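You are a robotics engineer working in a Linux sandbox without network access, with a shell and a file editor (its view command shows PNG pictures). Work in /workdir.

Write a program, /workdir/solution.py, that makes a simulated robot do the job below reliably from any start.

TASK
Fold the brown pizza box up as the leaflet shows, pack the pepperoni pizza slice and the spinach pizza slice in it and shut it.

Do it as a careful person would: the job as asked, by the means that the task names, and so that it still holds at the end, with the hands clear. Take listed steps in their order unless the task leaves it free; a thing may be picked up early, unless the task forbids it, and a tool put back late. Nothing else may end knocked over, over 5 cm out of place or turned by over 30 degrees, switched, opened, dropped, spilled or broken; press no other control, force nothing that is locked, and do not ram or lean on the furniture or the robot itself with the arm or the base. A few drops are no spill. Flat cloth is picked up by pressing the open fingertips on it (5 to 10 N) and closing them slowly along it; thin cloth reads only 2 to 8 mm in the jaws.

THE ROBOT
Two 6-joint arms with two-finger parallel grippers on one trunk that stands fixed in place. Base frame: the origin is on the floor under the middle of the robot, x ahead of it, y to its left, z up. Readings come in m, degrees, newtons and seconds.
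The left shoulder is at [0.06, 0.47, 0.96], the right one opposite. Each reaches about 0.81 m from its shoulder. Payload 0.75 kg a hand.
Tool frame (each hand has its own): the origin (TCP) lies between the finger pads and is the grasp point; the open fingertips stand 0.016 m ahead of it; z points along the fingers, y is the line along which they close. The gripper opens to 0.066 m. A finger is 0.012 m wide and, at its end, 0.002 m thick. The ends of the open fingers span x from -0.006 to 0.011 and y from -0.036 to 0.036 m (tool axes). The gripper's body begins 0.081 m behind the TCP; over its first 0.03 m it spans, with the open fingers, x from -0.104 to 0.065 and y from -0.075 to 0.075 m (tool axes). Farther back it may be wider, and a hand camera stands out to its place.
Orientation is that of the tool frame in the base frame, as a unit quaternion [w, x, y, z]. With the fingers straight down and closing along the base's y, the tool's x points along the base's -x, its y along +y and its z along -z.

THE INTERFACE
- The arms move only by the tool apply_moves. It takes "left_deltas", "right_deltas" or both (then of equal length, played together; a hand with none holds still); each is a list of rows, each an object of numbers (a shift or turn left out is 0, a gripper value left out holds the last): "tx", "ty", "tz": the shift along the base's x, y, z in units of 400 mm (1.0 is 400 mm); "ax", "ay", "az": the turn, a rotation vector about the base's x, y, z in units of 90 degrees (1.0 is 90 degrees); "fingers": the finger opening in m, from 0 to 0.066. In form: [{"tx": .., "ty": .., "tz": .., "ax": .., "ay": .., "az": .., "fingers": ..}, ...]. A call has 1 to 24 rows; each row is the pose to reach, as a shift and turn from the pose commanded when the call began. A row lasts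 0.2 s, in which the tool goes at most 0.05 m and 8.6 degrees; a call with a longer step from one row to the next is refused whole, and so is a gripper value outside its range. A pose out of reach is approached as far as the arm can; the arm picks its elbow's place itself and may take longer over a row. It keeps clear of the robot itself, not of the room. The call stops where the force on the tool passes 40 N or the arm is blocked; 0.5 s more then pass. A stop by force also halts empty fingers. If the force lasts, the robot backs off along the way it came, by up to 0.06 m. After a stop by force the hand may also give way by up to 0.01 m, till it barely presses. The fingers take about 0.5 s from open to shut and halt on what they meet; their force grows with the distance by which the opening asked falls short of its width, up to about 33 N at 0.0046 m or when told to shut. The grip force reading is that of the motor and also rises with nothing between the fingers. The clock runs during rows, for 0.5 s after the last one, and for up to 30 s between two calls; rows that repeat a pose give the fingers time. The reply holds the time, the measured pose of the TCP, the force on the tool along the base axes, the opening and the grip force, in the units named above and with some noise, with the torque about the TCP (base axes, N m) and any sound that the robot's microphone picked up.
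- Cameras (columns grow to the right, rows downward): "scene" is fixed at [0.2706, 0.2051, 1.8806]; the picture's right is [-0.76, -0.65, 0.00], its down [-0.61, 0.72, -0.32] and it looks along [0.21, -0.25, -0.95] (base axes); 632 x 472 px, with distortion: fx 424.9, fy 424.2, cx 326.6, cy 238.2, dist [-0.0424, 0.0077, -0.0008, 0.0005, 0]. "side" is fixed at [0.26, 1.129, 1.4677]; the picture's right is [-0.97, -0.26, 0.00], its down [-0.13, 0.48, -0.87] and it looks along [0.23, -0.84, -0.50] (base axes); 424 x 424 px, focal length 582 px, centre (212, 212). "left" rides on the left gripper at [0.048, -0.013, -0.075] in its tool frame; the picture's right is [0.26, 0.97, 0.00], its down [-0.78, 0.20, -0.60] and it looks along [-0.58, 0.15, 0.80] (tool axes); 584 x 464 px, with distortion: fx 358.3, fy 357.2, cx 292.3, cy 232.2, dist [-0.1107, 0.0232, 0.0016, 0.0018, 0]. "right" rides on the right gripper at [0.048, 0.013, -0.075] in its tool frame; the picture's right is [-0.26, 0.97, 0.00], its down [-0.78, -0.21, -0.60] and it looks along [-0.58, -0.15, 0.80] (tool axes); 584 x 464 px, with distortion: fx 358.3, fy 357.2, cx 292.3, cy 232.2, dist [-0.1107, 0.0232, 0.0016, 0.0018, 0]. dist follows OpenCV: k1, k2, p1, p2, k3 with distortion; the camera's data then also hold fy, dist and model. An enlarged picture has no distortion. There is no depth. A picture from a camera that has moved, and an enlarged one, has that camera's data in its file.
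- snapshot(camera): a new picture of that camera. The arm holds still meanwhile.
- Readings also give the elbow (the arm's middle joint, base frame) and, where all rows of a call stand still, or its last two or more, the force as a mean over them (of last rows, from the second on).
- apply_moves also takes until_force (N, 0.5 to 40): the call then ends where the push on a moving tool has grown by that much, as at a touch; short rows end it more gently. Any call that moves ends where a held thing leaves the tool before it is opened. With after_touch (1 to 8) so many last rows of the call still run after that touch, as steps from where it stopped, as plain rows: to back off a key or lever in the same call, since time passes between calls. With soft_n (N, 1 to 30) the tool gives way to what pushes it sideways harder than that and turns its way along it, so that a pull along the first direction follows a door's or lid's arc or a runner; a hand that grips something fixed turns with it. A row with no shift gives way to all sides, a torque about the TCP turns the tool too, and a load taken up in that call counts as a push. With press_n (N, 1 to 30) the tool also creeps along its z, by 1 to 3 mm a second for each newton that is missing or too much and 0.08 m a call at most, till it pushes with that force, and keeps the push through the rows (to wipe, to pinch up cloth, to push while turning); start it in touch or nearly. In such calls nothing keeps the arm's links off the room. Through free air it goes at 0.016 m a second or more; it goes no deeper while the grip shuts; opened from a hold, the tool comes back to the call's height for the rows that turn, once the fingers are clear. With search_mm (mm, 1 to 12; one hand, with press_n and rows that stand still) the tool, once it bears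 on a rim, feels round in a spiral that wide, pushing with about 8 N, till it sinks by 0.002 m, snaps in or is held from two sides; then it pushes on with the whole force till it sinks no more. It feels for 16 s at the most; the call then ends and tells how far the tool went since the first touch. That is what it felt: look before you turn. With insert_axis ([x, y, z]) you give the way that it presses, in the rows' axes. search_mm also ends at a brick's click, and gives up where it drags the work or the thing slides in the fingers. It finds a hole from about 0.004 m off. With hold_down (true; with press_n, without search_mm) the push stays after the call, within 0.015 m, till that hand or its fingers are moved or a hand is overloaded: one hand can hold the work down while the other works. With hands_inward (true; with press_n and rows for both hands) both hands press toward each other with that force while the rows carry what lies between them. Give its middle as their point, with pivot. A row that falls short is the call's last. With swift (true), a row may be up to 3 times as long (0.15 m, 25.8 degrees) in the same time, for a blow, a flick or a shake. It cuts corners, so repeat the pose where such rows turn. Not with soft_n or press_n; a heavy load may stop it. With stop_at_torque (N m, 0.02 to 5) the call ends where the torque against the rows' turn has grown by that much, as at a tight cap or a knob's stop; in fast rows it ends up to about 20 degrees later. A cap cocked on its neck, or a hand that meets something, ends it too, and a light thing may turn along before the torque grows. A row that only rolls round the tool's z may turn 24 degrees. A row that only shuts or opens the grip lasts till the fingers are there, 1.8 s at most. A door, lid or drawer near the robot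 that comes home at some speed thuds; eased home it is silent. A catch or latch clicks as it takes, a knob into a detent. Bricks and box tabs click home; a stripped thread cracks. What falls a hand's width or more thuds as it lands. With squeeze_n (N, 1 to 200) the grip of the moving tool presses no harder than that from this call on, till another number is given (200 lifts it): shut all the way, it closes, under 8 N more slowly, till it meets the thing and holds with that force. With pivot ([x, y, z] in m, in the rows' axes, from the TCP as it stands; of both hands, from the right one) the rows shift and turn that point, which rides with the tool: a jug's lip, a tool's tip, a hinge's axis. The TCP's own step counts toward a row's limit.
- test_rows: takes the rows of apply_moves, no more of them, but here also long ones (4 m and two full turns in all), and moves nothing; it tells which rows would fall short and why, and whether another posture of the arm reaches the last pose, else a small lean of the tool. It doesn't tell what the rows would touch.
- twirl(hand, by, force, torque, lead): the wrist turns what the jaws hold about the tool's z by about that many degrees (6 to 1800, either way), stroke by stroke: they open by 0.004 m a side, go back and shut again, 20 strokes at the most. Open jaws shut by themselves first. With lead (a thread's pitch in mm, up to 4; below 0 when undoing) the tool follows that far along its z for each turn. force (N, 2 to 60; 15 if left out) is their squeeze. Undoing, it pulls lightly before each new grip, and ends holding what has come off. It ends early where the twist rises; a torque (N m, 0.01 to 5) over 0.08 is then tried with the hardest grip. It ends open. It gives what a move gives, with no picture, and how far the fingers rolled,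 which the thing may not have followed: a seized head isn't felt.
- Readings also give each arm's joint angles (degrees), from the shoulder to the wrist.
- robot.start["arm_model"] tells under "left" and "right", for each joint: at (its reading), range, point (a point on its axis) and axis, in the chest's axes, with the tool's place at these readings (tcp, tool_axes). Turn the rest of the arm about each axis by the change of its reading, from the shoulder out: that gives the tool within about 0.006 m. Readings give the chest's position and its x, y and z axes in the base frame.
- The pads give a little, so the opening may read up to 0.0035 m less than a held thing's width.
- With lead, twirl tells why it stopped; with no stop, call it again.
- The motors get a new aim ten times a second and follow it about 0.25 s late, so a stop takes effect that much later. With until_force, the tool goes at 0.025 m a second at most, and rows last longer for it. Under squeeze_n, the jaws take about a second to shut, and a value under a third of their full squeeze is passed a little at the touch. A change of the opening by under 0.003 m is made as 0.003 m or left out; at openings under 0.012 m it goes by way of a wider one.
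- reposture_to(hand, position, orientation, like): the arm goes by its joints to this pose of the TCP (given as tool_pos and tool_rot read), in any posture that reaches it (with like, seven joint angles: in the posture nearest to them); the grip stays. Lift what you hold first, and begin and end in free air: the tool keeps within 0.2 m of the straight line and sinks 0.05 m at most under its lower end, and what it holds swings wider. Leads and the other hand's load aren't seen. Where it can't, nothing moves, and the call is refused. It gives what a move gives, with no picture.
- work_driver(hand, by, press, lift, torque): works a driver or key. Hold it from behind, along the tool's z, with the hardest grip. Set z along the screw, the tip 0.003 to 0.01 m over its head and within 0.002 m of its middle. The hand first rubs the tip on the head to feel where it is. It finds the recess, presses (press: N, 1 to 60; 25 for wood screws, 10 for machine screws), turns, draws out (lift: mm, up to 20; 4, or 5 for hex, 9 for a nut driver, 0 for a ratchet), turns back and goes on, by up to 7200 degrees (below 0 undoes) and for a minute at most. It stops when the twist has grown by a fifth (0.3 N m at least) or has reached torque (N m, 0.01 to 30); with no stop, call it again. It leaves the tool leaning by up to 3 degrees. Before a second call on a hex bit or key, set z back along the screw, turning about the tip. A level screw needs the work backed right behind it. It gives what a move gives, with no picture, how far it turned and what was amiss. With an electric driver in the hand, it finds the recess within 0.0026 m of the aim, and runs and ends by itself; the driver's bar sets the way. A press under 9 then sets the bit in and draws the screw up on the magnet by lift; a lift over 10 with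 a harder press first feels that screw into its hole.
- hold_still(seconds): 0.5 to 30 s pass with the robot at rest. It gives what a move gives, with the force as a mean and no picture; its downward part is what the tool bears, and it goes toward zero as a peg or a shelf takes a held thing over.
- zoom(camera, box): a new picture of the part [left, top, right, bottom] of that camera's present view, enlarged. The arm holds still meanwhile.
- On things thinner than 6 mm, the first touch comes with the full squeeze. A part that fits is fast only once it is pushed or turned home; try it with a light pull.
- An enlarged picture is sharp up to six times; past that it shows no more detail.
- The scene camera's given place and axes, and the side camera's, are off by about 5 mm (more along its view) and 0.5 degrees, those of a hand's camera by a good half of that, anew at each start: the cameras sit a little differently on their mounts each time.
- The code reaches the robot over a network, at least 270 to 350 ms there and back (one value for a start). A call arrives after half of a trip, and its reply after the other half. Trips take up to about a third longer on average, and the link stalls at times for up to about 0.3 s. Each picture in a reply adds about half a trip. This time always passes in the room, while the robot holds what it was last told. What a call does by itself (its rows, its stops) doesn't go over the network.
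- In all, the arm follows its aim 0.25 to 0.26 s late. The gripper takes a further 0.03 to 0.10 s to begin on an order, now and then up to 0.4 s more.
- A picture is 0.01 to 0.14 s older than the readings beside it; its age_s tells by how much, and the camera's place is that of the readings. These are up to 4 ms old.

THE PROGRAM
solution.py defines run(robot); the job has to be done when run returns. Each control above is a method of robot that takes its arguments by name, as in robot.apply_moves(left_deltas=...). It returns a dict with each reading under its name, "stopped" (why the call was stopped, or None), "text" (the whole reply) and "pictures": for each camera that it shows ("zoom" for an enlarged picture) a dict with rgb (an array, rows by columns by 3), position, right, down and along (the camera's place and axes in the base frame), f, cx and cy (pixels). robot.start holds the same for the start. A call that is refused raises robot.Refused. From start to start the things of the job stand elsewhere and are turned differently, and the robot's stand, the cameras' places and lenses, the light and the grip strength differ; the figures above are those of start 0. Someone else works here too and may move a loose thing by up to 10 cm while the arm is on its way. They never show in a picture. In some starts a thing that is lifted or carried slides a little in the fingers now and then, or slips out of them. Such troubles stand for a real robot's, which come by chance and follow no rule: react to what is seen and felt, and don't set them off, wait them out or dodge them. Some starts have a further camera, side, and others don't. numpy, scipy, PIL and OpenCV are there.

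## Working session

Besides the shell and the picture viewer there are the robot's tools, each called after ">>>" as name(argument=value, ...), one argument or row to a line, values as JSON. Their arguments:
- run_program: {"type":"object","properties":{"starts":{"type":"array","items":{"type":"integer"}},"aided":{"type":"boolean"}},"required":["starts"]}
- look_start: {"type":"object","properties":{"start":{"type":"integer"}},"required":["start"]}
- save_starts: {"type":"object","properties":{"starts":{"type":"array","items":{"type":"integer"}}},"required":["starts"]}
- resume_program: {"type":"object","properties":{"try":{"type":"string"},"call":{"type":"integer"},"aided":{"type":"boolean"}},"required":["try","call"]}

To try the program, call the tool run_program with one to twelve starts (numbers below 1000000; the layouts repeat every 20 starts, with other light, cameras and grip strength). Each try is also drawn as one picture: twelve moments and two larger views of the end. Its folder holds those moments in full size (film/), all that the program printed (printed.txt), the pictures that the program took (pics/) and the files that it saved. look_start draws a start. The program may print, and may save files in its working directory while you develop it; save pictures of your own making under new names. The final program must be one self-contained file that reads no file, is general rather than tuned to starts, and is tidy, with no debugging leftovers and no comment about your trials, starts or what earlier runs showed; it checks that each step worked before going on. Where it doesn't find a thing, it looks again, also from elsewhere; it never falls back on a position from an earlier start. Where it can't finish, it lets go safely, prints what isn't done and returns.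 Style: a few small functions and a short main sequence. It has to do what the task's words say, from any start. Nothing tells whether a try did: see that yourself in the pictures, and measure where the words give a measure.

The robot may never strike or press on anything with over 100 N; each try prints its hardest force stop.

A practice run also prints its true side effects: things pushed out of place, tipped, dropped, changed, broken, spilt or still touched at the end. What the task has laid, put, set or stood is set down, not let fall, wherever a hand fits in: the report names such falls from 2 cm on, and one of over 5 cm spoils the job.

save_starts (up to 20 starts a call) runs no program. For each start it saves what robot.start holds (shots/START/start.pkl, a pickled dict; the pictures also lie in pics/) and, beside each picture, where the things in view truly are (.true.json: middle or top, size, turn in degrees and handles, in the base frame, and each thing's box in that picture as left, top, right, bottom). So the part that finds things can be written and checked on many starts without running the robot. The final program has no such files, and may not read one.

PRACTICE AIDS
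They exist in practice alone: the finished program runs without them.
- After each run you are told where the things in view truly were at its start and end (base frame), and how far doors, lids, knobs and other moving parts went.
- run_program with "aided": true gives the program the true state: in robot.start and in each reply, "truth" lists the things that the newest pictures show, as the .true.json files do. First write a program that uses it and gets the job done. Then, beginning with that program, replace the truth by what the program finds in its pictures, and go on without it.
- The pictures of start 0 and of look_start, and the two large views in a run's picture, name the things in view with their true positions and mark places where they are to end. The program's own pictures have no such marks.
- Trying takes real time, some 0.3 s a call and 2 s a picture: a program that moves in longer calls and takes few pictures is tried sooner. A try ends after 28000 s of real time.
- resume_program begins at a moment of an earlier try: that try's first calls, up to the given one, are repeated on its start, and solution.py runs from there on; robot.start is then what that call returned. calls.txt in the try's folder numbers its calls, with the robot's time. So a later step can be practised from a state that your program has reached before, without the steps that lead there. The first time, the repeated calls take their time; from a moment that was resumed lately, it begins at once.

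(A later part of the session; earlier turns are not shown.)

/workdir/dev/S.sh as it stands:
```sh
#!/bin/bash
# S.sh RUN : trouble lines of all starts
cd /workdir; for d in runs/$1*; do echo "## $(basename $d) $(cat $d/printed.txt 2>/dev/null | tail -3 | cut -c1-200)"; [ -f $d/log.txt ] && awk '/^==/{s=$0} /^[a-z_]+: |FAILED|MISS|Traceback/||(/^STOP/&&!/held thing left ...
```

>>> run_program(
  starts=[46,50,51,52,53,54,55,56,57,58,59],
  aided=true,
)

```text
start 46: the program ran to its end; ended at 1213 s after 572 calls; force stops 0; side effects: none; picture: runs/091_start46/film.png
truly, at the start (base frame, m): brown pizza box middle [0.486, 0.247, 0.741], turned 172.0 degrees; pepperoni pizza slice middle [0.487, -0.31, 0.763], turned -68.0 degrees; brown pizza box inside top [0.486, 0.245, 0.743], turned 172.0 degrees; spinach pizza slice middle [0.616, -0.266, 0.763], turned -75.0 degrees; brown pizza box right back ear middle [0.356, 0.143, 0.741], turned to 0.0 degrees (shut 90.0, open 0.0); brown pizza box right lid wing middle [0.349, 0.024, 0.741], turned to 0.0 degrees (shut 90.0, open 0.0); brown pizza box right side middle [0.372, 0.262, 0.741], turned to 0.0 degrees (shut 90.0, open 0.0); brown pizza box back wall middle [0.47, 0.127, 0.741], turned to -0.0 degrees (shut 90.0, open 0.0); brown pizza box lid middle [0.454, 0.012, 0.741], turned to 0.0 degrees (shut 90.0, open 0.0); brown pizza box lid flap middle [0.439, -0.097, 0.741], turned to 0.0 degrees (shut 90.0, open 0.0); brown pizza box right front ear middle [0.389, 0.384, 0.741], turned to -0.0 degrees (shut 90.0, open 0.0); brown pizza box left back ear middle [0.584, 0.112, 0.741], turned to 0.0 degrees (shut 90.0, open 0.0); brown pizza box left lid wing middle [0.559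, -0.005, 0.741], turned to 0.0 degrees (shut 90.0, open 0.0); brown pizza box front wall middle [0.503, 0.366, 0.741], turned to -0.0 degrees (shut 90.0, open 0.0); brown pizza box left side middle [0.601, 0.231, 0.741], turned to 0.0 degrees (shut 90.0, open 0.0); serving board middle [0.552, -0.288, 0.746], turned -71.0 degrees
truly, at the end (base frame, m): brown pizza box middle [0.431, 0.033, 0.741], turned 22.0 degrees; pepperoni pizza slice middle [0.414, 0.076, 0.754], turned -68.0 degrees; brown pizza box inside top [0.43, 0.035, 0.743], turned 22.0 degrees; spinach pizza slice middle [0.454, 0.014, 0.754], turned -67.0 degrees
truly, parts that move: brown pizza box right back ear turns from 90 (shut) to 0 (open) degrees: 0 at the start, -12.8 to 157.4 on the way, 90 at the end; brown pizza box right lid wing turns from 90 (shut) to 0 (open) degrees: 0 at the start, 0 to 112.6 on the way, 87.6 at the end; brown pizza box right side turns from 90 (shut) to 0 (open) degrees: 0 at the start, 0 to 140.7 on the way, 89.1 at the end; brown pizza box back wall turns from 90 (shut) to 0 (open) degrees: -0 at the start, -0.7 to 90.5 on the way, 90.5 at the end; brown pizza box lid turns from 90 (shut) to 0 (open) degrees: 0 at the start, -1.2 to 89.5 on the way, 89.5 at the end; brown pizza box lid flap turns from 90 (shut) to 0 (open) degrees: 0 at the start, -8.1 to 119.6 on the way, 90.8 at the end; brown pizza box right front ear turns from 90 (shut) to 0 (open) degrees: -0 at the start, -12.9 to 159 on the way, 89.6 at the end; brown pizza box left back ear turns from 90 (shut) to 0 (open) degrees: 0 at the start, -11.3 to 155 on the way, 90 at the end

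start 50: the program ran to its end; ended at 1311 s after 621 calls; force stops 0; side effects: none; picture: runs/091_start50/film.png
truly, at the start (base frame, m): brown pizza box middle [0.495, 0.232, 0.741], turned 158.0 degrees; pepperoni pizza slice middle [0.478, -0.234, 0.763], turned -116.0 degrees; brown pizza box inside top [0.494, 0.23, 0.743], turned 158.0 degrees; spinach pizza slice middle [0.597, -0.3, 0.763], turned -123.0 degrees; brown pizza box right back ear middle [0.343, 0.163, 0.741], turned to 0.0 degrees (shut 90.0, open 0.0); brown pizza box right lid wing middle [0.308, 0.049, 0.741], turned to 0.0 degrees (shut 90.0, open 0.0); brown pizza box back wall middle [0.45, 0.12, 0.741], turned to -0.0 degrees (shut 90.0, open 0.0); brown pizza box right side middle [0.388, 0.275, 0.741], turned to 0.0 degrees (shut 90.0, open 0.0); brown pizza box lid middle [0.407, 0.012, 0.741], turned to 0.0 degrees (shut 90.0, open 0.0); brown pizza box left back ear middle [0.557, 0.077, 0.741], turned to 0.0 degrees (shut 90.0, open 0.0); brown pizza box lid flap middle [0.366, -0.091, 0.741], turned to 0.0 degrees (shut 90.0, open 0.0); brown pizza box left lid wing middle [0.504, -0.03, 0.741], turned to 0.0 degrees (shut 90.0, open 0.0); brown pizza box right front ear middle [0.433, 0.388, 0.741], turned to -0.0 degrees (shut 90.0, open 0.0); brown pizza box left side middle [0.602, 0.189, 0.741], turned to 0.0 degrees (shut 90.0, open 0.0); brown pizza box front wall middle [0.54, 0.344, 0.741], turned to -0.0 degrees (shut 90.0, open 0.0); brown pizza box wall top middle [0.55, 0.369, 0.741], turned to -0.0 degrees (shut 90.0, open 0.0)
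truly, at the end (base frame, m): brown pizza box middle [0.425, 0.031, 0.741], turned 20.0 degrees; pepperoni pizza slice middle [0.417, 0.075, 0.754], turned -69.0 degrees; brown pizza box inside top [0.425, 0.033, 0.743], turned 20.0 degrees; spinach pizza slice middle [0.434, 0.006, 0.754], turned -69.0 degrees
truly, parts that move: brown pizza box right back ear turns from 90 (shut) to 0 (open) degrees: 0 at the start, -13.2 to 156.3 on the way, 89.8 at the end; brown pizza box right lid wing turns from 90 (shut) to 0 (open) degrees: 0 at the start, -0.5 to 112.7 on the way, 87.6 at the end; brown pizza box back wall turns from 90 (shut) to 0 (open) degrees: -0 at the start, -0.9 to 90.5 on the way, 90.4 at the end; brown pizza box right side turns from 90 (shut) to 0 (open) degrees: 0 at the start, 0 to 140.9 on the way, 89.1 at the end; brown pizza box lid turns from 90 (shut) to 0 (open) degrees: 0 at the start, -1.3 to 89.4 on the way, 89.4 at the end; brown pizza box left back ear turns from 90 (shut) to 0 (open) degrees: 0 at the start, -13.9 to 154 on the way, 89.8 at the end; brown pizza box lid flap turns from 90 (shut) to 0 (open) degrees: 0 at the start, -14.2 to 121.3 on the way, 90.8 at the end; brown pizza box left lid wing turns from 90 (shut) to 0 (open) degrees: 0 at the start, 0 to 111.7 on the way, 87.6 at the end

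start 51: the program ran to its end; ended at 1320 s after 619 calls; force stops 0; side effects: none; picture: runs/091_start51/film.png
truly, at the start (base frame, m): brown pizza box middle [0.488, 0.227, 0.741], turned 171.0 degrees; pepperoni pizza slice middle [0.572, -0.32, 0.763], turned -64.0 degrees; brown pizza box inside top [0.488, 0.225, 0.743], turned 171.0 degrees; spinach pizza slice middle [0.697, -0.266, 0.763], turned -71.0 degrees; brown pizza box right back ear middle [0.354, 0.127, 0.741], turned to 0.0 degrees (shut 90.0, open 0.0); brown pizza box right lid wing middle [0.344, 0.008, 0.741], turned to 0.0 degrees (shut 90.0, open 0.0); brown pizza box right side middle [0.374, 0.246, 0.741], turned to 0.0 degrees (shut 90.0, open 0.0); brown pizza box back wall middle [0.468, 0.108, 0.741], turned to -0.0 degrees (shut 90.0, open 0.0); brown pizza box lid middle [0.449, -0.006, 0.741], turned to 0.0 degrees (shut 90.0, open 0.0); brown pizza box right front ear middle [0.394, 0.367, 0.741], turned to -0.0 degrees (shut 90.0, open 0.0); brown pizza box lid flap middle [0.431, -0.116, 0.741], turned to 0.0 degrees (shut 90.0, open 0.0)
truly, at the end (base frame, m): brown pizza box middle [0.426, 0.029, 0.741], turned 22.0 degrees; pepperoni pizza slice middle [0.421, 0.075, 0.754], turned -68.0 degrees; brown pizza box inside top [0.426, 0.03, 0.743], turned 22.0 degrees; spinach pizza slice middle [0.454, 0.012, 0.754], turned -68.0 degrees
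truly, parts that move: brown pizza box right back ear turns from 90 (shut) to 0 (open) degrees: 0 at the start, -12.3 to 157.3 on the way, 90 at the end; brown pizza box right lid wing turns from 90 (shut) to 0 (open) degrees: 0 at the start, 0 to 112.6 on the way, 87.7 at the end; brown pizza box right side turns from 90 (shut) to 0 (open) degrees: 0 at the start, 0 to 140.5 on the way, 89.2 at the end; brown pizza box back wall turns from 90 (shut) to 0 (open) degrees: -0 at the start, -0.8 to 90.5 on the way, 90.5 at the end; brown pizza box lid turns from 90 (shut) to 0 (open) degrees: 0 at the start, -1.2 to 90.2 on the way, 90.2 at the end; brown pizza box right front ear turns from 90 (shut) to 0 (open) degrees: -0 at the start, -12.4 to 159 on the way, 89.6 at the end; brown pizza box lid flap turns from 90 (shut) to 0 (open) degrees: 0 at the start, -11.1 to 118.9 on the way, 90.1 at the end; brown pizza box inner wall turns from 90 (shut) to 0 (open) degrees: 0 at the start, 0 to 108.3 on the way, 91.2 at the end

start 52: the program ran to its end; ended at 1211 s after 557 calls; force stops 0; side effects: none; picture: runs/091_start52/film.png
truly, at the start (base frame, m): brown pizza box middle [0.466, 0.234, 0.741], turned -179.0 degrees; pepperoni pizza slice middle [0.537, -0.281, 0.763], turned -80.0 degrees; brown pizza box inside top [0.466, 0.233, 0.743], turned -179.0 degrees; spinach pizza slice middle [0.672, -0.265, 0.763], turned -87.0 degrees; brown pizza box right back ear middle [0.354, 0.111, 0.741], turned to 0.0 degrees (shut 90.0, open 0.0); brown pizza box right side middle [0.35, 0.232, 0.741], turned to 0.0 degrees (shut 90.0, open 0.0); brown pizza box right lid wing middle [0.366, -0.008, 0.741], turned to 0.0 degrees (shut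 90.0, open 0.0); brown pizza box back wall middle [0.469, 0.114, 0.741], turned to -0.0 degrees (shut 90.0, open 0.0); brown pizza box right front ear middle [0.347, 0.354, 0.741], turned to -0.0 degrees (shut 90.0, open 0.0); brown pizza box lid middle [0.472, -0.002, 0.741], turned to 0.0 degrees (shut 90.0, open 0.0)
truly, at the end (base frame, m): brown pizza box middle [0.43, 0.029, 0.741], turned 21.0 degrees; pepperoni pizza slice middle [0.423, 0.075, 0.754], turned -69.0 degrees; brown pizza box inside top [0.43, 0.031, 0.743], turned 21.0 degrees; spinach pizza slice middle [0.45, 0.005, 0.754], turned -69.0 degrees
truly, parts that move: brown pizza box right back ear turns from 90 (shut) to 0 (open) degrees: 0 at the start, -13.9 to 158.9 on the way, 90 at the end; brown pizza box right side turns from 90 (shut) to 0 (open) degrees: 0 at the start, 0 to 142.6 on the way, 89.2 at the end; brown pizza box right lid wing turns from 90 (shut) to 0 (open) degrees: 0 at the start, 0 to 113.4 on the way, 87.7 at the end; brown pizza box back wall turns from 90 (shut) to 0 (open) degrees: -0 at the start, -0.8 to 90.5 on the way, 90.5 at the end; brown pizza box right front ear turns from 90 (shut) to 0 (open) degrees: -0 at the start, -13.6 to 160.8 on the way, 89.6 at the end; brown pizza box lid turns from 90 (shut) to 0 (open) degrees: 0 at the start, -1.2 to 90.1 on the way, 90.1 at the end; brown pizza box inner wall turns from 90 (shut) to 0 (open) degrees: 0 at the start, 0 to 116.7 on the way, 93.3 at the end; brown pizza box wall top turns from 90 (shut) to 0 (open) degrees: -0 at the start, -0.1 to 97.8 on the way, 85.9 at the end

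start 53: the program ran to its end; ended at 1230 s after 560 calls; force stops 0; side effects: none; picture: runs/091_start53/film.png
truly, at the start (base frame, m): brown pizza box middle [0.491, 0.182, 0.741], turned 179.0 degrees; pepperoni pizza slice middle [0.527, -0.287, 0.763], turned -91.0 degrees; brown pizza box inside top [0.491, 0.18, 0.743], turned 179.0 degrees; spinach pizza slice middle [0.663, -0.296, 0.763], turned -98.0 degrees; brown pizza box right back ear middle [0.375, 0.063, 0.741], turned to 0.0 degrees (shut 90.0, open 0.0); brown pizza box right side middle [0.376, 0.183, 0.741], turned to 0.0 degrees (shut 90.0, open 0.0); brown pizza box back wall middle [0.49, 0.061, 0.741], turned to -0.0 degrees (shut 90.0, open 0.0); brown pizza box right lid wing middle [0.383, -0.056, 0.741], turned to 0.0 degrees (shut 90.0, open 0.0); brown pizza box right front ear middle [0.377, 0.306, 0.741], turned to -0.0 degrees (shut 90.0, open 0.0); brown pizza box lid middle [0.489, -0.054, 0.741], turned to 0.0 degrees (shut 90.0, open 0.0); brown pizza box front wall middle [0.492, 0.303, 0.741], turned to -0.0 degrees (shut 90.0, open 0.0); brown pizza box left back ear middle [0.605, 0.061, 0.741], turned to 0.0 degrees (shut 90.0, open 0.0); brown pizza box wall top middle [0.493, 0.33, 0.741], turned to -0.0 degrees (shut 90.0, open 0.0); brown pizza box left side middle [0.607, 0.181, 0.741], turned to 0.0 degrees (shut 90.0, open 0.0); brown pizza box inner wall middle [0.493, 0.357, 0.741], turned to 0.0 degrees (shut 90.0, open 0.0); brown pizza box left lid wing middle [0.595, -0.058, 0.741], turned to 0.0 degrees (shut 90.0, open 0.0)
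truly, at the end (base frame, m): brown pizza box middle [0.426, 0.029, 0.741], turned 20.0 degrees; pepperoni pizza slice middle [0.42, 0.073, 0.754], turned -70.0 degrees; brown pizza box inside top [0.425, 0.031, 0.743], turned 20.0 degrees; spinach pizza slice middle [0.445, 0.007, 0.754], turned -69.0 degrees
truly, parts that move: brown pizza box right back ear turns from 90 (shut) to 0 (open) degrees: 0 at the start, -15.8 to 158.5 on the way, 90.1 at the end; brown pizza box right side turns from 90 (shut) to 0 (open) degrees: 0 at the start, 0 to 143 on the way, 89.1 at the end; brown pizza box back wall turns from 90 (shut) to 0 (open) degrees: -0 at the start, -1.4 to 90.5 on the way, 90.5 at the end; brown pizza box right lid wing turns from 90 (shut) to 0 (open) degrees: 0 at the start, 0 to 113.4 on the way, 87.7 at the end; brown pizza box right front ear turns from 90 (shut) to 0 (open) degrees: -0 at the start, -15.6 to 160.2 on the way, 89.6 at the end; brown pizza box lid turns from 90 (shut) to 0 (open) degrees: 0 at the start, -1.1 to 89.6 on the way, 89.6 at the end; brown pizza box front wall turns from 90 (shut) to 0 (open) degrees: -0 at the start, -1.2 to 91.2 on the way, 89.4 at the end; brown pizza box left back ear turns from 90 (shut) to 0 (open) degrees: 0 at the start, -14.1 to 153.5 on the way, 90 at the end

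start 54: the program ran to its end; ended at 1397 s after 654 calls; force stops 1, the hardest at 40 N; side effects: none; picture: runs/091_start54/film.png
truly, at the start (base frame, m): brown pizza box middle [0.538, 0.237, 0.741], turned 168.0 degrees; pepperoni pizza slice middle [0.478, -0.302, 0.763], turned -74.0 degrees; brown pizza box inside top [0.537, 0.236, 0.743], turned 168.0 degrees; spinach pizza slice middle [0.611, -0.272, 0.763], turned -81.0 degrees; brown pizza box right back ear middle [0.4, 0.144, 0.741], turned to 0.0 degrees (shut 90.0, open 0.0); brown pizza box right side middle [0.425, 0.261, 0.741], turned to 0.0 degrees (shut 90.0, open 0.0); brown pizza box back wall middle [0.513, 0.119, 0.741], turned to -0.0 degrees (shut 90.0, open 0.0); brown pizza box right lid wing middle [0.384, 0.025, 0.741], turned to 0.0 degrees (shut 90.0, open 0.0); brown pizza box lid middle [0.489, 0.006, 0.741], turned to 0.0 degrees (shut 90.0, open 0.0); brown pizza box right front ear middle [0.45, 0.381, 0.741], turned to -0.0 degrees (shut 90.0, open 0.0); brown pizza box lid flap middle [0.465, -0.102, 0.741], turned to 0.0 degrees (shut 90.0, open 0.0); brown pizza box front wall middle [0.563, 0.355, 0.741], turned to -0.0 degrees (shut 90.0, open 0.0); brown pizza box left back ear middle [0.626, 0.096, 0.741], turned to 0.0 degrees (shut 90.0, open 0.0); brown pizza box left side middle [0.651, 0.213, 0.741], turned to 0.0 degrees (shut 90.0, open 0.0); brown pizza box wall top middle [0.569, 0.382, 0.741], turned to -0.0 degrees (shut 90.0, open 0.0); brown pizza box left lid wing middle [0.591, -0.019, 0.741], turned to 0.0 degrees (shut 90.0, open 0.0)
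truly, at the end (base frame, m): brown pizza box middle [0.423, 0.034, 0.741], turned 19.0 degrees; pepperoni pizza slice middle [0.42, 0.079, 0.754], turned -71.0 degrees; brown pizza box inside top [0.423, 0.036, 0.743], turned 19.0 degrees; spinach pizza slice middle [0.447, 0.01, 0.754], turned -70.0 degrees
truly, parts that move: brown pizza box right back ear turns from 90 (shut) to 0 (open) degrees: 0 at the start, -12.4 to 158.5 on the way, 92.7 at the end; brown pizza box right side turns from 90 (shut) to 0 (open) degrees: 0 at the start, 0 to 140.5 on the way, 89.1 at the end; brown pizza box back wall turns from 90 (shut) to 0 (open) degrees: -0 at the start, -1.3 to 90.7 on the way, 19.2 at the end; brown pizza box right lid wing turns from 90 (shut) to 0 (open) degrees: 0 at the start, 0 to 112.5 on the way, 51.9 at the end; brown pizza box lid turns from 90 (shut) to 0 (open) degrees: 0 at the start, -1.2 to 128.2 on the way, 75.1 at the end; brown pizza box right front ear turns from 90 (shut) to 0 (open) degrees: -0 at the start, -12.4 to 157.9 on the way, 89.6 at the end; brown pizza box lid flap turns from 90 (shut) to 0 (open) degrees: 0 at the start, -11.8 to 117.9 on the way, 67.9 at the end; brown pizza box front wall turns from 90 (shut) to 0 (open) degrees: -0 at the start, -0.5 to 91.2 on the way, 89.4 at the end

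start 55: the program ran to its end; ended at 1310 s after 591 calls; force stops 0; side effects: none; picture: runs/091_start55/film.png
truly, at the start (base frame, m): brown pizza box middle [0.477, 0.23, 0.741], turned 169.0 degrees; pepperoni pizza slice middle [0.5, -0.28, 0.763], turned -104.0 degrees; brown pizza box inside top [0.476, 0.228, 0.743], turned 169.0 degrees; spinach pizza slice middle [0.63, -0.319, 0.763], turned -111.0 degrees; brown pizza box right back ear middle [0.34, 0.134, 0.741], turned to 0.0 degrees (shut 90.0, open 0.0); brown pizza box right side middle [0.363, 0.252, 0.741], turned to 0.0 degrees (shut 90.0, open 0.0); brown pizza box back wall middle [0.453, 0.111, 0.741], turned to -0.0 degrees (shut 90.0, open 0.0); brown pizza box right lid wing middle [0.327, 0.015, 0.741], turned to 0.0 degrees (shut 90.0, open 0.0); brown pizza box lid middle [0.431, -0.002, 0.741], turned to 0.0 degrees (shut 90.0, open 0.0); brown pizza box right front ear middle [0.387, 0.372, 0.741], turned to -0.0 degrees (shut 90.0, open 0.0); brown pizza box left back ear middle [0.567, 0.089, 0.741], turned to 0.0 degrees (shut 90.0, open 0.0); brown pizza box front wall middle [0.5, 0.348, 0.741], turned to -0.0 degrees (shut 90.0, open 0.0); brown pizza box left side middle [0.59, 0.207, 0.741], turned to 0.0 degrees (shut 90.0, open 0.0); brown pizza box wall top middle [0.505, 0.375, 0.741], turned to -0.0 degrees (shut 90.0, open 0.0); brown pizza box left lid wing middle [0.534, -0.026, 0.741], turned to 0.0 degrees (shut 90.0, open 0.0); brown pizza box inner wall middle [0.51, 0.401, 0.741], turned to 0.0 degrees (shut 90.0, open 0.0)
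truly, at the end (base frame, m): brown pizza box middle [0.435, 0.039, 0.741], turned 21.0 degrees; pepperoni pizza slice middle [0.439, 0.091, 0.754], turned -69.0 degrees; brown pizza box inside top [0.434, 0.041, 0.743], turned 21.0 degrees; spinach pizza slice middle [0.446, 0.017, 0.754], turned -69.0 degrees
truly, parts that move: brown pizza box right back ear turns from 90 (shut) to 0 (open) degrees: 0 at the start, -14.7 to 158.7 on the way, 89.8 at the end; brown pizza box right side turns from 90 (shut) to 0 (open) degrees: 0 at the start, 0 to 142.9 on the way, 89.2 at the end; brown pizza box back wall turns from 90 (shut) to 0 (open) degrees: -0 at the start, -0.9 to 90.5 on the way, 90.3 at the end; brown pizza box right lid wing turns from 90 (shut) to 0 (open) degrees: 0 at the start, 0 to 113.1 on the way, 87.7 at the end; brown pizza box lid turns from 90 (shut) to 0 (open) degrees: 0 at the start, -1.1 to 90.1 on the way, 90.1 at the end; brown pizza box right front ear turns from 90 (shut) to 0 (open) degrees: -0 at the start, -14.4 to 158.2 on the way, 89.6 at the end; brown pizza box left back ear turns from 90 (shut) to 0 (open) degrees: 0 at the start, -18.7 to 155.2 on the way, 89.8 at the end; brown pizza box front wall turns from 90 (shut) to 0 (open) degrees: -0 at the start, -0.8 to 90.9 on the way, 89.4 at the end

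start 56: the program ran to its end; ended at 1283 s after 591 calls; force stops 0; side effects: none; picture: runs/091_start56/film.png
truly, at the start (base frame, m): brown pizza box middle [0.515, 0.257, 0.741], turned 152.0 degrees; pepperoni pizza slice middle [0.454, -0.224, 0.763], turned -106.0 degrees; brown pizza box inside top [0.514, 0.255, 0.743], turned 152.0 degrees; spinach pizza slice middle [0.583, -0.268, 0.763], turned -113.0 degrees; brown pizza box right back ear middle [0.356, 0.206, 0.741], turned to 0.0 degrees (shut 90.0, open 0.0); brown pizza box right side middle [0.413, 0.312, 0.741], turned to 0.0 degrees (shut 90.0, open 0.0); brown pizza box back wall middle [0.458, 0.15, 0.741], turned to -0.0 degrees (shut 90.0, open 0.0); brown pizza box right lid wing middle [0.308, 0.096, 0.741], turned to 0.0 degrees (shut 90.0, open 0.0); brown pizza box lid middle [0.403, 0.049, 0.741], turned to 0.0 degrees (shut 90.0, open 0.0); brown pizza box right front ear middle [0.472, 0.419, 0.741], turned to -0.0 degrees (shut 90.0, open 0.0); brown pizza box left back ear middle [0.56, 0.096, 0.741], turned to 0.0 degrees (shut 90.0, open 0.0); brown pizza box left lid wing middle [0.494, -0.004, 0.741], turned to 0.0 degrees (shut 90.0, open 0.0); brown pizza box left side middle [0.617, 0.202, 0.741], turned to 0.0 degrees (shut 90.0, open 0.0); brown pizza box front wall middle [0.572, 0.363, 0.741], turned to -0.0 degrees (shut 90.0, open 0.0); brown pizza box lid flap middle [0.35, -0.049, 0.741], turned to 0.0 degrees (shut 90.0, open 0.0); brown pizza box wall top middle [0.585, 0.387, 0.741], turned to -0.0 degrees (shut 90.0, open 0.0)
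truly, at the end (base frame, m): brown pizza box middle [0.433, 0.039, 0.741], turned 20.0 degrees; pepperoni pizza slice middle [0.444, 0.092, 0.754], turned -70.0 degrees; brown pizza box inside top [0.433, 0.04, 0.743], turned 20.0 degrees; spinach pizza slice middle [0.448, 0.018, 0.754], turned -70.0 degrees
truly, parts that move: brown pizza box right back ear turns from 90 (shut) to 0 (open) degrees: 0 at the start, -13.5 to 157.6 on the way, 90 at the end; brown pizza box right side turns from 90 (shut) to 0 (open) degrees: 0 at the start, 0 to 141 on the way, 89.1 at the end; brown pizza box back wall turns from 90 (shut) to 0 (open) degrees: -0 at the start, -1.4 to 90.5 on the way, 90.5 at the end; brown pizza box right lid wing turns from 90 (shut) to 0 (open) degrees: 0 at the start, 0 to 113.2 on the way, 87.6 at the end; brown pizza box lid turns from 90 (shut) to 0 (open) degrees: 0 at the start, -1.2 to 89.3 on the way, 89.3 at the end; brown pizza box right front ear turns from 90 (shut) to 0 (open) degrees: -0 at the start, -13.5 to 158.7 on the way, 89.6 at the end; brown pizza box left back ear turns from 90 (shut) to 0 (open) degrees: 0 at the start, -12.2 to 155.9 on the way, 90 at the end; brown pizza box left lid wing turns from 90 (shut) to 0 (open) degrees: 0 at the start, -0.3 to 112.7 on the way, 87.6 at the end

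start 57: the program ran to its end; ended at 1236 s after 580 calls; force stops 0; side effects: none; picture: runs/091_start57/film.png
truly, at the start (base frame, m): brown pizza box middle [0.48, 0.178, 0.741], turned 169.0 degrees; pepperoni pizza slice middle [0.544, -0.265, 0.763], turned -81.0 degrees; brown pizza box inside top [0.48, 0.176, 0.743], turned 169.0 degrees; spinach pizza slice middle [0.679, -0.252, 0.763], turned -88.0 degrees; brown pizza box right back ear middle [0.343, 0.083, 0.741], turned to 0.0 degrees (shut 90.0, open 0.0); brown pizza box right side middle [0.367, 0.201, 0.741], turned to 0.0 degrees (shut 90.0, open 0.0); brown pizza box back wall middle [0.456, 0.059, 0.741], turned to -0.0 degrees (shut 90.0, open 0.0); brown pizza box right lid wing middle [0.329, -0.036, 0.741], turned to 0.0 degrees (shut 90.0, open 0.0); brown pizza box lid middle [0.434, -0.054, 0.741], turned to 0.0 degrees (shut 90.0, open 0.0); brown pizza box right front ear middle [0.392, 0.321, 0.741], turned to -0.0 degrees (shut 90.0, open 0.0); brown pizza box front wall middle [0.504, 0.296, 0.741], turned to -0.0 degrees (shut 90.0, open 0.0); brown pizza box left back ear middle [0.57, 0.037, 0.741], turned to 0.0 degrees (shut 90.0, open 0.0); brown pizza box left side middle [0.594, 0.155, 0.741], turned to 0.0 degrees (shut 90.0, open 0.0); brown pizza box wall top middle [0.51, 0.323, 0.741], turned to -0.0 degrees (shut 90.0, open 0.0); brown pizza box left lid wing middle [0.537, -0.078, 0.741], turned to 0.0 degrees (shut 90.0, open 0.0); brown pizza box lid flap middle [0.412, -0.163, 0.741], turned to 0.0 degrees (shut 90.0, open 0.0)
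truly, at the end (base frame, m): brown pizza box middle [0.426, 0.034, 0.741], turned 21.0 degrees; pepperoni pizza slice middle [0.419, 0.078, 0.754], turned -68.0 degrees; brown pizza box inside top [0.426, 0.036, 0.743], turned 21.0 degrees; spinach pizza slice middle [0.448, 0.014, 0.754], turned -68.0 degrees
truly, parts that move: brown pizza box right back ear turns from 90 (shut) to 0 (open) degrees: 0 at the start, -14.6 to 158.5 on the way, 89.8 at the end; brown pizza box right side turns from 90 (shut) to 0 (open) degrees: 0 at the start, 0 to 141.6 on the way, 89.2 at the end; brown pizza box back wall turns from 90 (shut) to 0 (open) degrees: -0 at the start, -1.4 to 90.5 on the way, 90.3 at the end; brown pizza box right lid wing turns from 90 (shut) to 0 (open) degrees: 0 at the start, 0 to 112.7 on the way, 87.7 at the end; brown pizza box lid turns from 90 (shut) to 0 (open) degrees: 0 at the start, -1.2 to 90.2 on the way, 90.2 at the end; brown pizza box right front ear turns from 90 (shut) to 0 (open) degrees: -0 at the start, -14.7 to 160.7 on the way, 89.6 at the end; brown pizza box front wall turns from 90 (shut) to 0 (open) degrees: -0 at the start, -0.6 to 91.2 on the way, 89.4 at the end; brown pizza box left back ear turns from 90 (shut) to 0 (open) degrees: 0 at the start, -14.8 to 151.2 on the way, 89.8 at the end

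start 58: the program ran to its end; ended at 594 s after 295 calls; force stops 0; side effects: none; picture: runs/091_start58/film.png
truly, at the start (base frame, m): brown pizza box middle [0.499, 0.248, 0.741], turned 178.0 degrees; pepperoni pizza slice middle [0.527, -0.322, 0.763], turned -74.0 degrees; brown pizza box inside top [0.499, 0.247, 0.743], turned 178.0 degrees; spinach pizza slice middle [0.659, -0.292, 0.763], turned -81.0 degrees; brown pizza box right back ear middle [0.38, 0.132, 0.741], turned to 0.0 degrees (shut 90.0, open 0.0); brown pizza box right side middle [0.383, 0.252, 0.741], turned to 0.0 degrees (shut 90.0, open 0.0); brown pizza box lid flap middle [0.489, -0.099, 0.741], turned to 0.0 degrees (shut 90.0, open 0.0); brown pizza box right lid wing middle [0.386, 0.012, 0.741], turned to 0.0 degrees (shut 90.0, open 0.0); brown pizza box back wall middle [0.495, 0.128, 0.741], turned to -0.0 degrees (shut 90.0, open 0.0); brown pizza box right front ear middle [0.387, 0.374, 0.741], turned to -0.0 degrees (shut 90.0, open 0.0); brown pizza box lid middle [0.492, 0.012, 0.741], turned to 0.0 degrees (shut 90.0, open 0.0); brown pizza box front wall middle [0.502, 0.369, 0.741], turned to -0.0 degrees (shut 90.0, open 0.0); brown pizza box wall top middle [0.503, 0.397, 0.741], turned to -0.0 degrees (shut 90.0, open 0.0); serving board middle [0.593, -0.307, 0.746], turned -77.0 degrees; brown pizza box left back ear middle [0.611, 0.125, 0.741], turned to 0.0 degrees (shut 90.0, open 0.0); brown pizza box inner wall middle [0.504, 0.424, 0.741], turned to 0.0 degrees (shut 90.0, open 0.0)
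truly, at the end (base frame, m): brown pizza box middle [0.391, 0.208, 0.741], turned -1.0 degrees; pepperoni pizza slice middle [0.527, -0.322, 0.763], turned -74.0 degrees; brown pizza box inside top [0.391, 0.21, 0.743], turned -1.0 degrees; spinach pizza slice middle [0.659, -0.292, 0.763], turned -81.0 degrees; brown pizza box lid flap middle [0.399, 0.555, 0.742], turned to 0.2 degrees (shut 90.0, open 0.0); brown pizza box left lid wing middle [0.29, 0.45, 0.742], turned to 0.4 degrees (shut 90.0, open 0.0); brown pizza box lid middle [0.396, 0.444, 0.741], turned to 0.0 degrees (shut 90.0, open 0.0); brown pizza box left back ear middle [0.298, 0.33, 0.765], turned to -1.0 degrees (shut 90.0, open 0.0); brown pizza box right lid wing middle [0.502, 0.445, 0.742], turned to 0.6 degrees (shut 90.0, open 0.0); brown pizza box back wall middle [0.393, 0.329, 0.741], turned to -0.0 degrees (shut 90.0, open 0.0)
truly, parts that move: brown pizza box right back ear turns from 90 (shut) to 0 (open) degrees: 0 at the start, -17.4 to 0 on the way, -4.7 at the end; brown pizza box right side turns from 90 (shut) to 0 (open) degrees: 0 at the start, 0 to 142.5 on the way, 82.2 at the end; brown pizza box lid flap turns from 90 (shut) to 0 (open) degrees: 0 at the start, 0 to 0.2 on the way, 0.2 at the end; brown pizza box right lid wing turns from 90 (shut) to 0 (open) degrees: 0 at the start, 0 to 0.7 on the way, 0.6 at the end; brown pizza box back wall turns from 90 (shut) to 0 (open) degrees: -0 at the start, -0.4 to 0.1 on the way, -0 at the end; brown pizza box right front ear turns from 90 (shut) to 0 (open) degrees: -0 at the start, -17.5 to -0 on the way, -4.7 at the end; brown pizza box lid turns from 90 (shut) to 0 (open) degrees: 0 at the start, -1.3 to 0.2 on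 the way, 0 at the end; brown pizza box front wall turns from 90 (shut) to 0 (open) degrees: -0 at the start, -0.6 to 0.3 on the way, 0 at the end

start 59: the program ran to its end; ended at 1051 s after 487 calls; force stops 0; side effects: none; picture: runs/091_start59/film.png
truly, at the start (base frame, m): brown pizza box middle [0.475, 0.14, 0.741], turned 178.0 degrees; pepperoni pizza slice middle [0.524, -0.323, 0.763], turned -61.0 degrees; brown pizza box inside top [0.475, 0.138, 0.743], turned 178.0 degrees; spinach pizza slice middle [0.645, -0.263, 0.763], turned -68.0 degrees; brown pizza box right side middle [0.359, 0.143, 0.741], turned to 0.0 degrees (shut 90.0, open 0.0); brown pizza box right back ear middle [0.356, 0.023, 0.741], turned to 0.0 degrees (shut 90.0, open 0.0); brown pizza box back wall middle [0.471, 0.019, 0.741], turned to -0.0 degrees (shut 90.0, open 0.0); brown pizza box right front ear middle [0.363, 0.266, 0.741], turned to -0.0 degrees (shut 90.0, open 0.0); brown pizza box right lid wing middle [0.362, -0.096, 0.741], turned to 0.0 degrees (shut 90.0, open 0.0); brown pizza box lid middle [0.468, -0.096, 0.741], turned to 0.0 degrees (shut 90.0, open 0.0); brown pizza box front wall middle [0.479, 0.261, 0.741], turned to -0.0 degrees (shut 90.0, open 0.0); brown pizza box wall top middle [0.479, 0.288, 0.741], turned to -0.0 degrees (shut 90.0, open 0.0); brown pizza box left side middle [0.59, 0.136, 0.741], turned to 0.0 degrees (shut 90.0, open 0.0); brown pizza box left back ear middle [0.587, 0.016, 0.741], turned to 0.0 degrees (shut 90.0, open 0.0); brown pizza box inner wall middle [0.48, 0.315, 0.741], turned to 0.0 degrees (shut 90.0, open 0.0); brown pizza box left lid wing middle [0.573, -0.103, 0.741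], turned to 0.0 degrees (shut 90.0, open 0.0)
truly, at the end (base frame, m): brown pizza box middle [0.403, 0.086, 0.741], turned -1.0 degrees; pepperoni pizza slice middle [0.524, -0.323, 0.763], turned -61.0 degrees; brown pizza box inside top [0.403, 0.088, 0.743], turned -1.0 degrees; spinach pizza slice middle [0.645, -0.263, 0.763], turned -68.0 degrees; brown pizza box lid flap middle [0.408, 0.303, 0.944], turned to 67.8 degrees (shut 90.0, open 0.0); brown pizza box left lid wing middle [0.312, 0.257, 0.861], turned to 65.0 degrees (shut 90.0, open 0.0); brown pizza box lid middle [0.407, 0.267, 0.85], turned to 20.2 degrees (shut 90.0, open 0.0)
truly, parts that move: brown pizza box right side turns from 90 (shut) to 0 (open) degrees: 0 at the start, 0 to 140.9 on the way, 89.2 at the end; brown pizza box right back ear turns from 90 (shut) to 0 (open) degrees: 0 at the start, -13.3 to 158 on the way, 90 at the end; brown pizza box back wall turns from 90 (shut) to 0 (open) degrees: -0 at the start, -1.2 to 87.8 on the way, 38.6 at the end; brown pizza box right front ear turns from 90 (shut) to 0 (open) degrees: -0 at the start, -13.4 to 158 on the way, 89.6 at the end; brown pizza box right lid wing turns from 90 (shut) to 0 (open) degrees: 0 at the start, 0 to 112.6 on the way, 64.8 at the end; brown pizza box lid turns from 90 (shut) to 0 (open) degrees: 0 at the start, -1.2 to 43.5 on the way, 20.2 at the end; brown pizza box front wall turns from 90 (shut) to 0 (open) degrees: -0 at the start, -0.9 to 90.9 on the way, 89.4 at the end; brown pizza box wall top turns from 90 (shut) to 0 (open) degrees: -0 at the start, -0.1 to 98 on the way, 89.5 at the end
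```

```bash
cd /workdir && dev/S.sh 091
```

```text
## 091_start46 
   [561] home: f=91 l=89 ([0.431, 0.033], -158, 0) l[0 0 0]F[ 0 -2  0]w60 r[0 0 1]F[-4 -3  5]w55
   [571] end:  ([0.431, 0.033], -158, 0) 
## 091_start50 
== 0 fold_side right
   fold_side: the box does not slide to its place
   [150] MISS:  ([0.44, 0.238], -2, 0) l[ 0 -2  0]F[ 1  1 -7]w0 r[2 0 1]F[ 1  1 -6]w0
   [610] home: f=91 l=89 ([0.425, 0.031], -160, 0) l[ 0 -1  0]F[-2  1  0]w60 r[ 2 -1  2]F[-2 -3  5]w55
   [620] end:  ([0.425, 0.031], -160, 0) 
## 091_start51 
== 0 fold_side right
   fold_side: the box does not slide to its place
   [150] MISS:  ([0.439, 0.235], -1, 0) l[-1 -1 -1]F[-1  1 -6]w0 r[-1  1  3]F[ 1  2 -7]w0
   [608] home: f=90 l=90 ([0.426, 0.029], -158, 0) l[ 1 -1  0]F[ 2 -1 -1]w60 r[ 1 -2  1]F[-8 -8  5]w55
   [618] end:  ([0.426, 0.029], -158, 0) 
## 091_start52 
   [546] home: f=90 l=90 ([0.43, 0.029], -159, 0) l[1 0 0]F[-1  0  0]w60 r[ 2 -2  0]F[-8 -9  5]w55
   [556] end:  ([0.43, 0.029], -159, 0) 
## 091_start53 
   [549] home: f=91 l=90 ([0.426, 0.029], -160, 0) l[ 2 -1  2]F[ 2 -2  0]w60 r[ 1 -2  1]F[-11 -13   4]w56
   [559] end:  ([0.426, 0.029], -160, 0) 
## 091_start54 
== 15 shut
   STOP 596 stopped in row 1 (right hand): the force on the tool passed its limit at 40 N (the readings are from after the stop); the commanded pose is now the measured one
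   shut: a move was stopped: stopped in row 1 (right hand): the force on the tool passed its limit at 40 N (the readings are from after the stop); the commanded pose is now the measured one
   [597] MISS: f=81 l=110 rbe=93 ([0.521, -0.076], -159, 0) l[ 0  0 -1]F[-2  0 -1]w60 r[-11  28  34]F[1 4 4]w58
   shut: the box has been moved
   [624] MISS: bw=19 f=68 l=75 ([0.423, 0.034], -161, 0) r[-2  1  0]F[2 2 3]w56
   shut: the box has been moved
   [635] MISS:  ([0.423, 0.034], -161, 0) r[-3  0 -2]F[-4 -3  2]w56
   shut: the box has been moved
   [646] MISS:  ([0.423, 0.034], -161, 0) r[-2  1 -1]F[1 1 4]w56
   FAILED the box has been moved
## 091_start55 
   [580] home: f=90 l=90 ([0.435, 0.039], -159, 0) l[ 0 -1  0]F[0 0 0]w60 r[ 2 -2  0]F[3 2 5]w55
   [590] end:  ([0.435, 0.039], -159, 0) 
## 091_start56 
   [580] home: f=91 l=89 ([0.433, 0.039], -160, 0) l[ 1 -1  0]F[-1  1  0]w60 r[ 3 -2  1]F[-2 -2  4]w55
   [590] end:  ([0.433, 0.039], -160, 0) 
## 091_start57 
   [569] home: f=90 l=90 ([0.427, 0.034], -159, 0) l[ 3 -1  1]F[ 2 -1  2]w60 r[ 2 -2  1]F[ -8 -10   4]w55
   [579] end:  ([0.426, 0.034], -159, 0) 
## 091_start58 
== 2 fold_ear left front
   fold_ear: the left front ear has not stayed folded
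   [208] MISS:  ([0.386, 0.222], -179, 0) 
   fold_ear: the left hand missed the card
   [222] MISS: lfe=89 ls=82 ([0.386, 0.223], -179, 0) l[1 1 1]F[-4  7  2]w0 r[-1  2 -1]F[-6 -7  9]w0
   fold_ear: the left hand missed the card
   [253] MISS:  ([0.391, 0.226], -180, 0) l[1 0 0]F[-2  4  2]w0 r[-1  2 -1]F[-6 -6 10]w0
   fold_ear: the left hand missed the card
   [284] MISS:  ([0.391, 0.226], -180, 0) l[ 1  0 -1]F[-2  1  2]w0 r[-1  2 -1]F[-6 -5 10]w0
   FAILED the left hand missed the card
## 091_start59 
== 13 pack pepperoni
   pack: the box has been moved
   [446] MISS: bw=39 l=20 ([0.403, 0.086], -181, 0) r[-1  0 -1]F[0 1 3]w56
   pack: the box has been moved
   [457] MISS:  ([0.403, 0.086], -181, 0) r[-1  0  0]F[1 0 3]w56
   pack: the box has been moved
   [468] MISS:  ([0.403, 0.086], -181, 0) r[-1  0  0]F[0 0 3]w56
   pack: the box has been moved
   [479] MISS:  ([0.403, 0.086], -181, 0) r[0 0 0]F[1 2 3]w56
   FAILED the box has been moved
```

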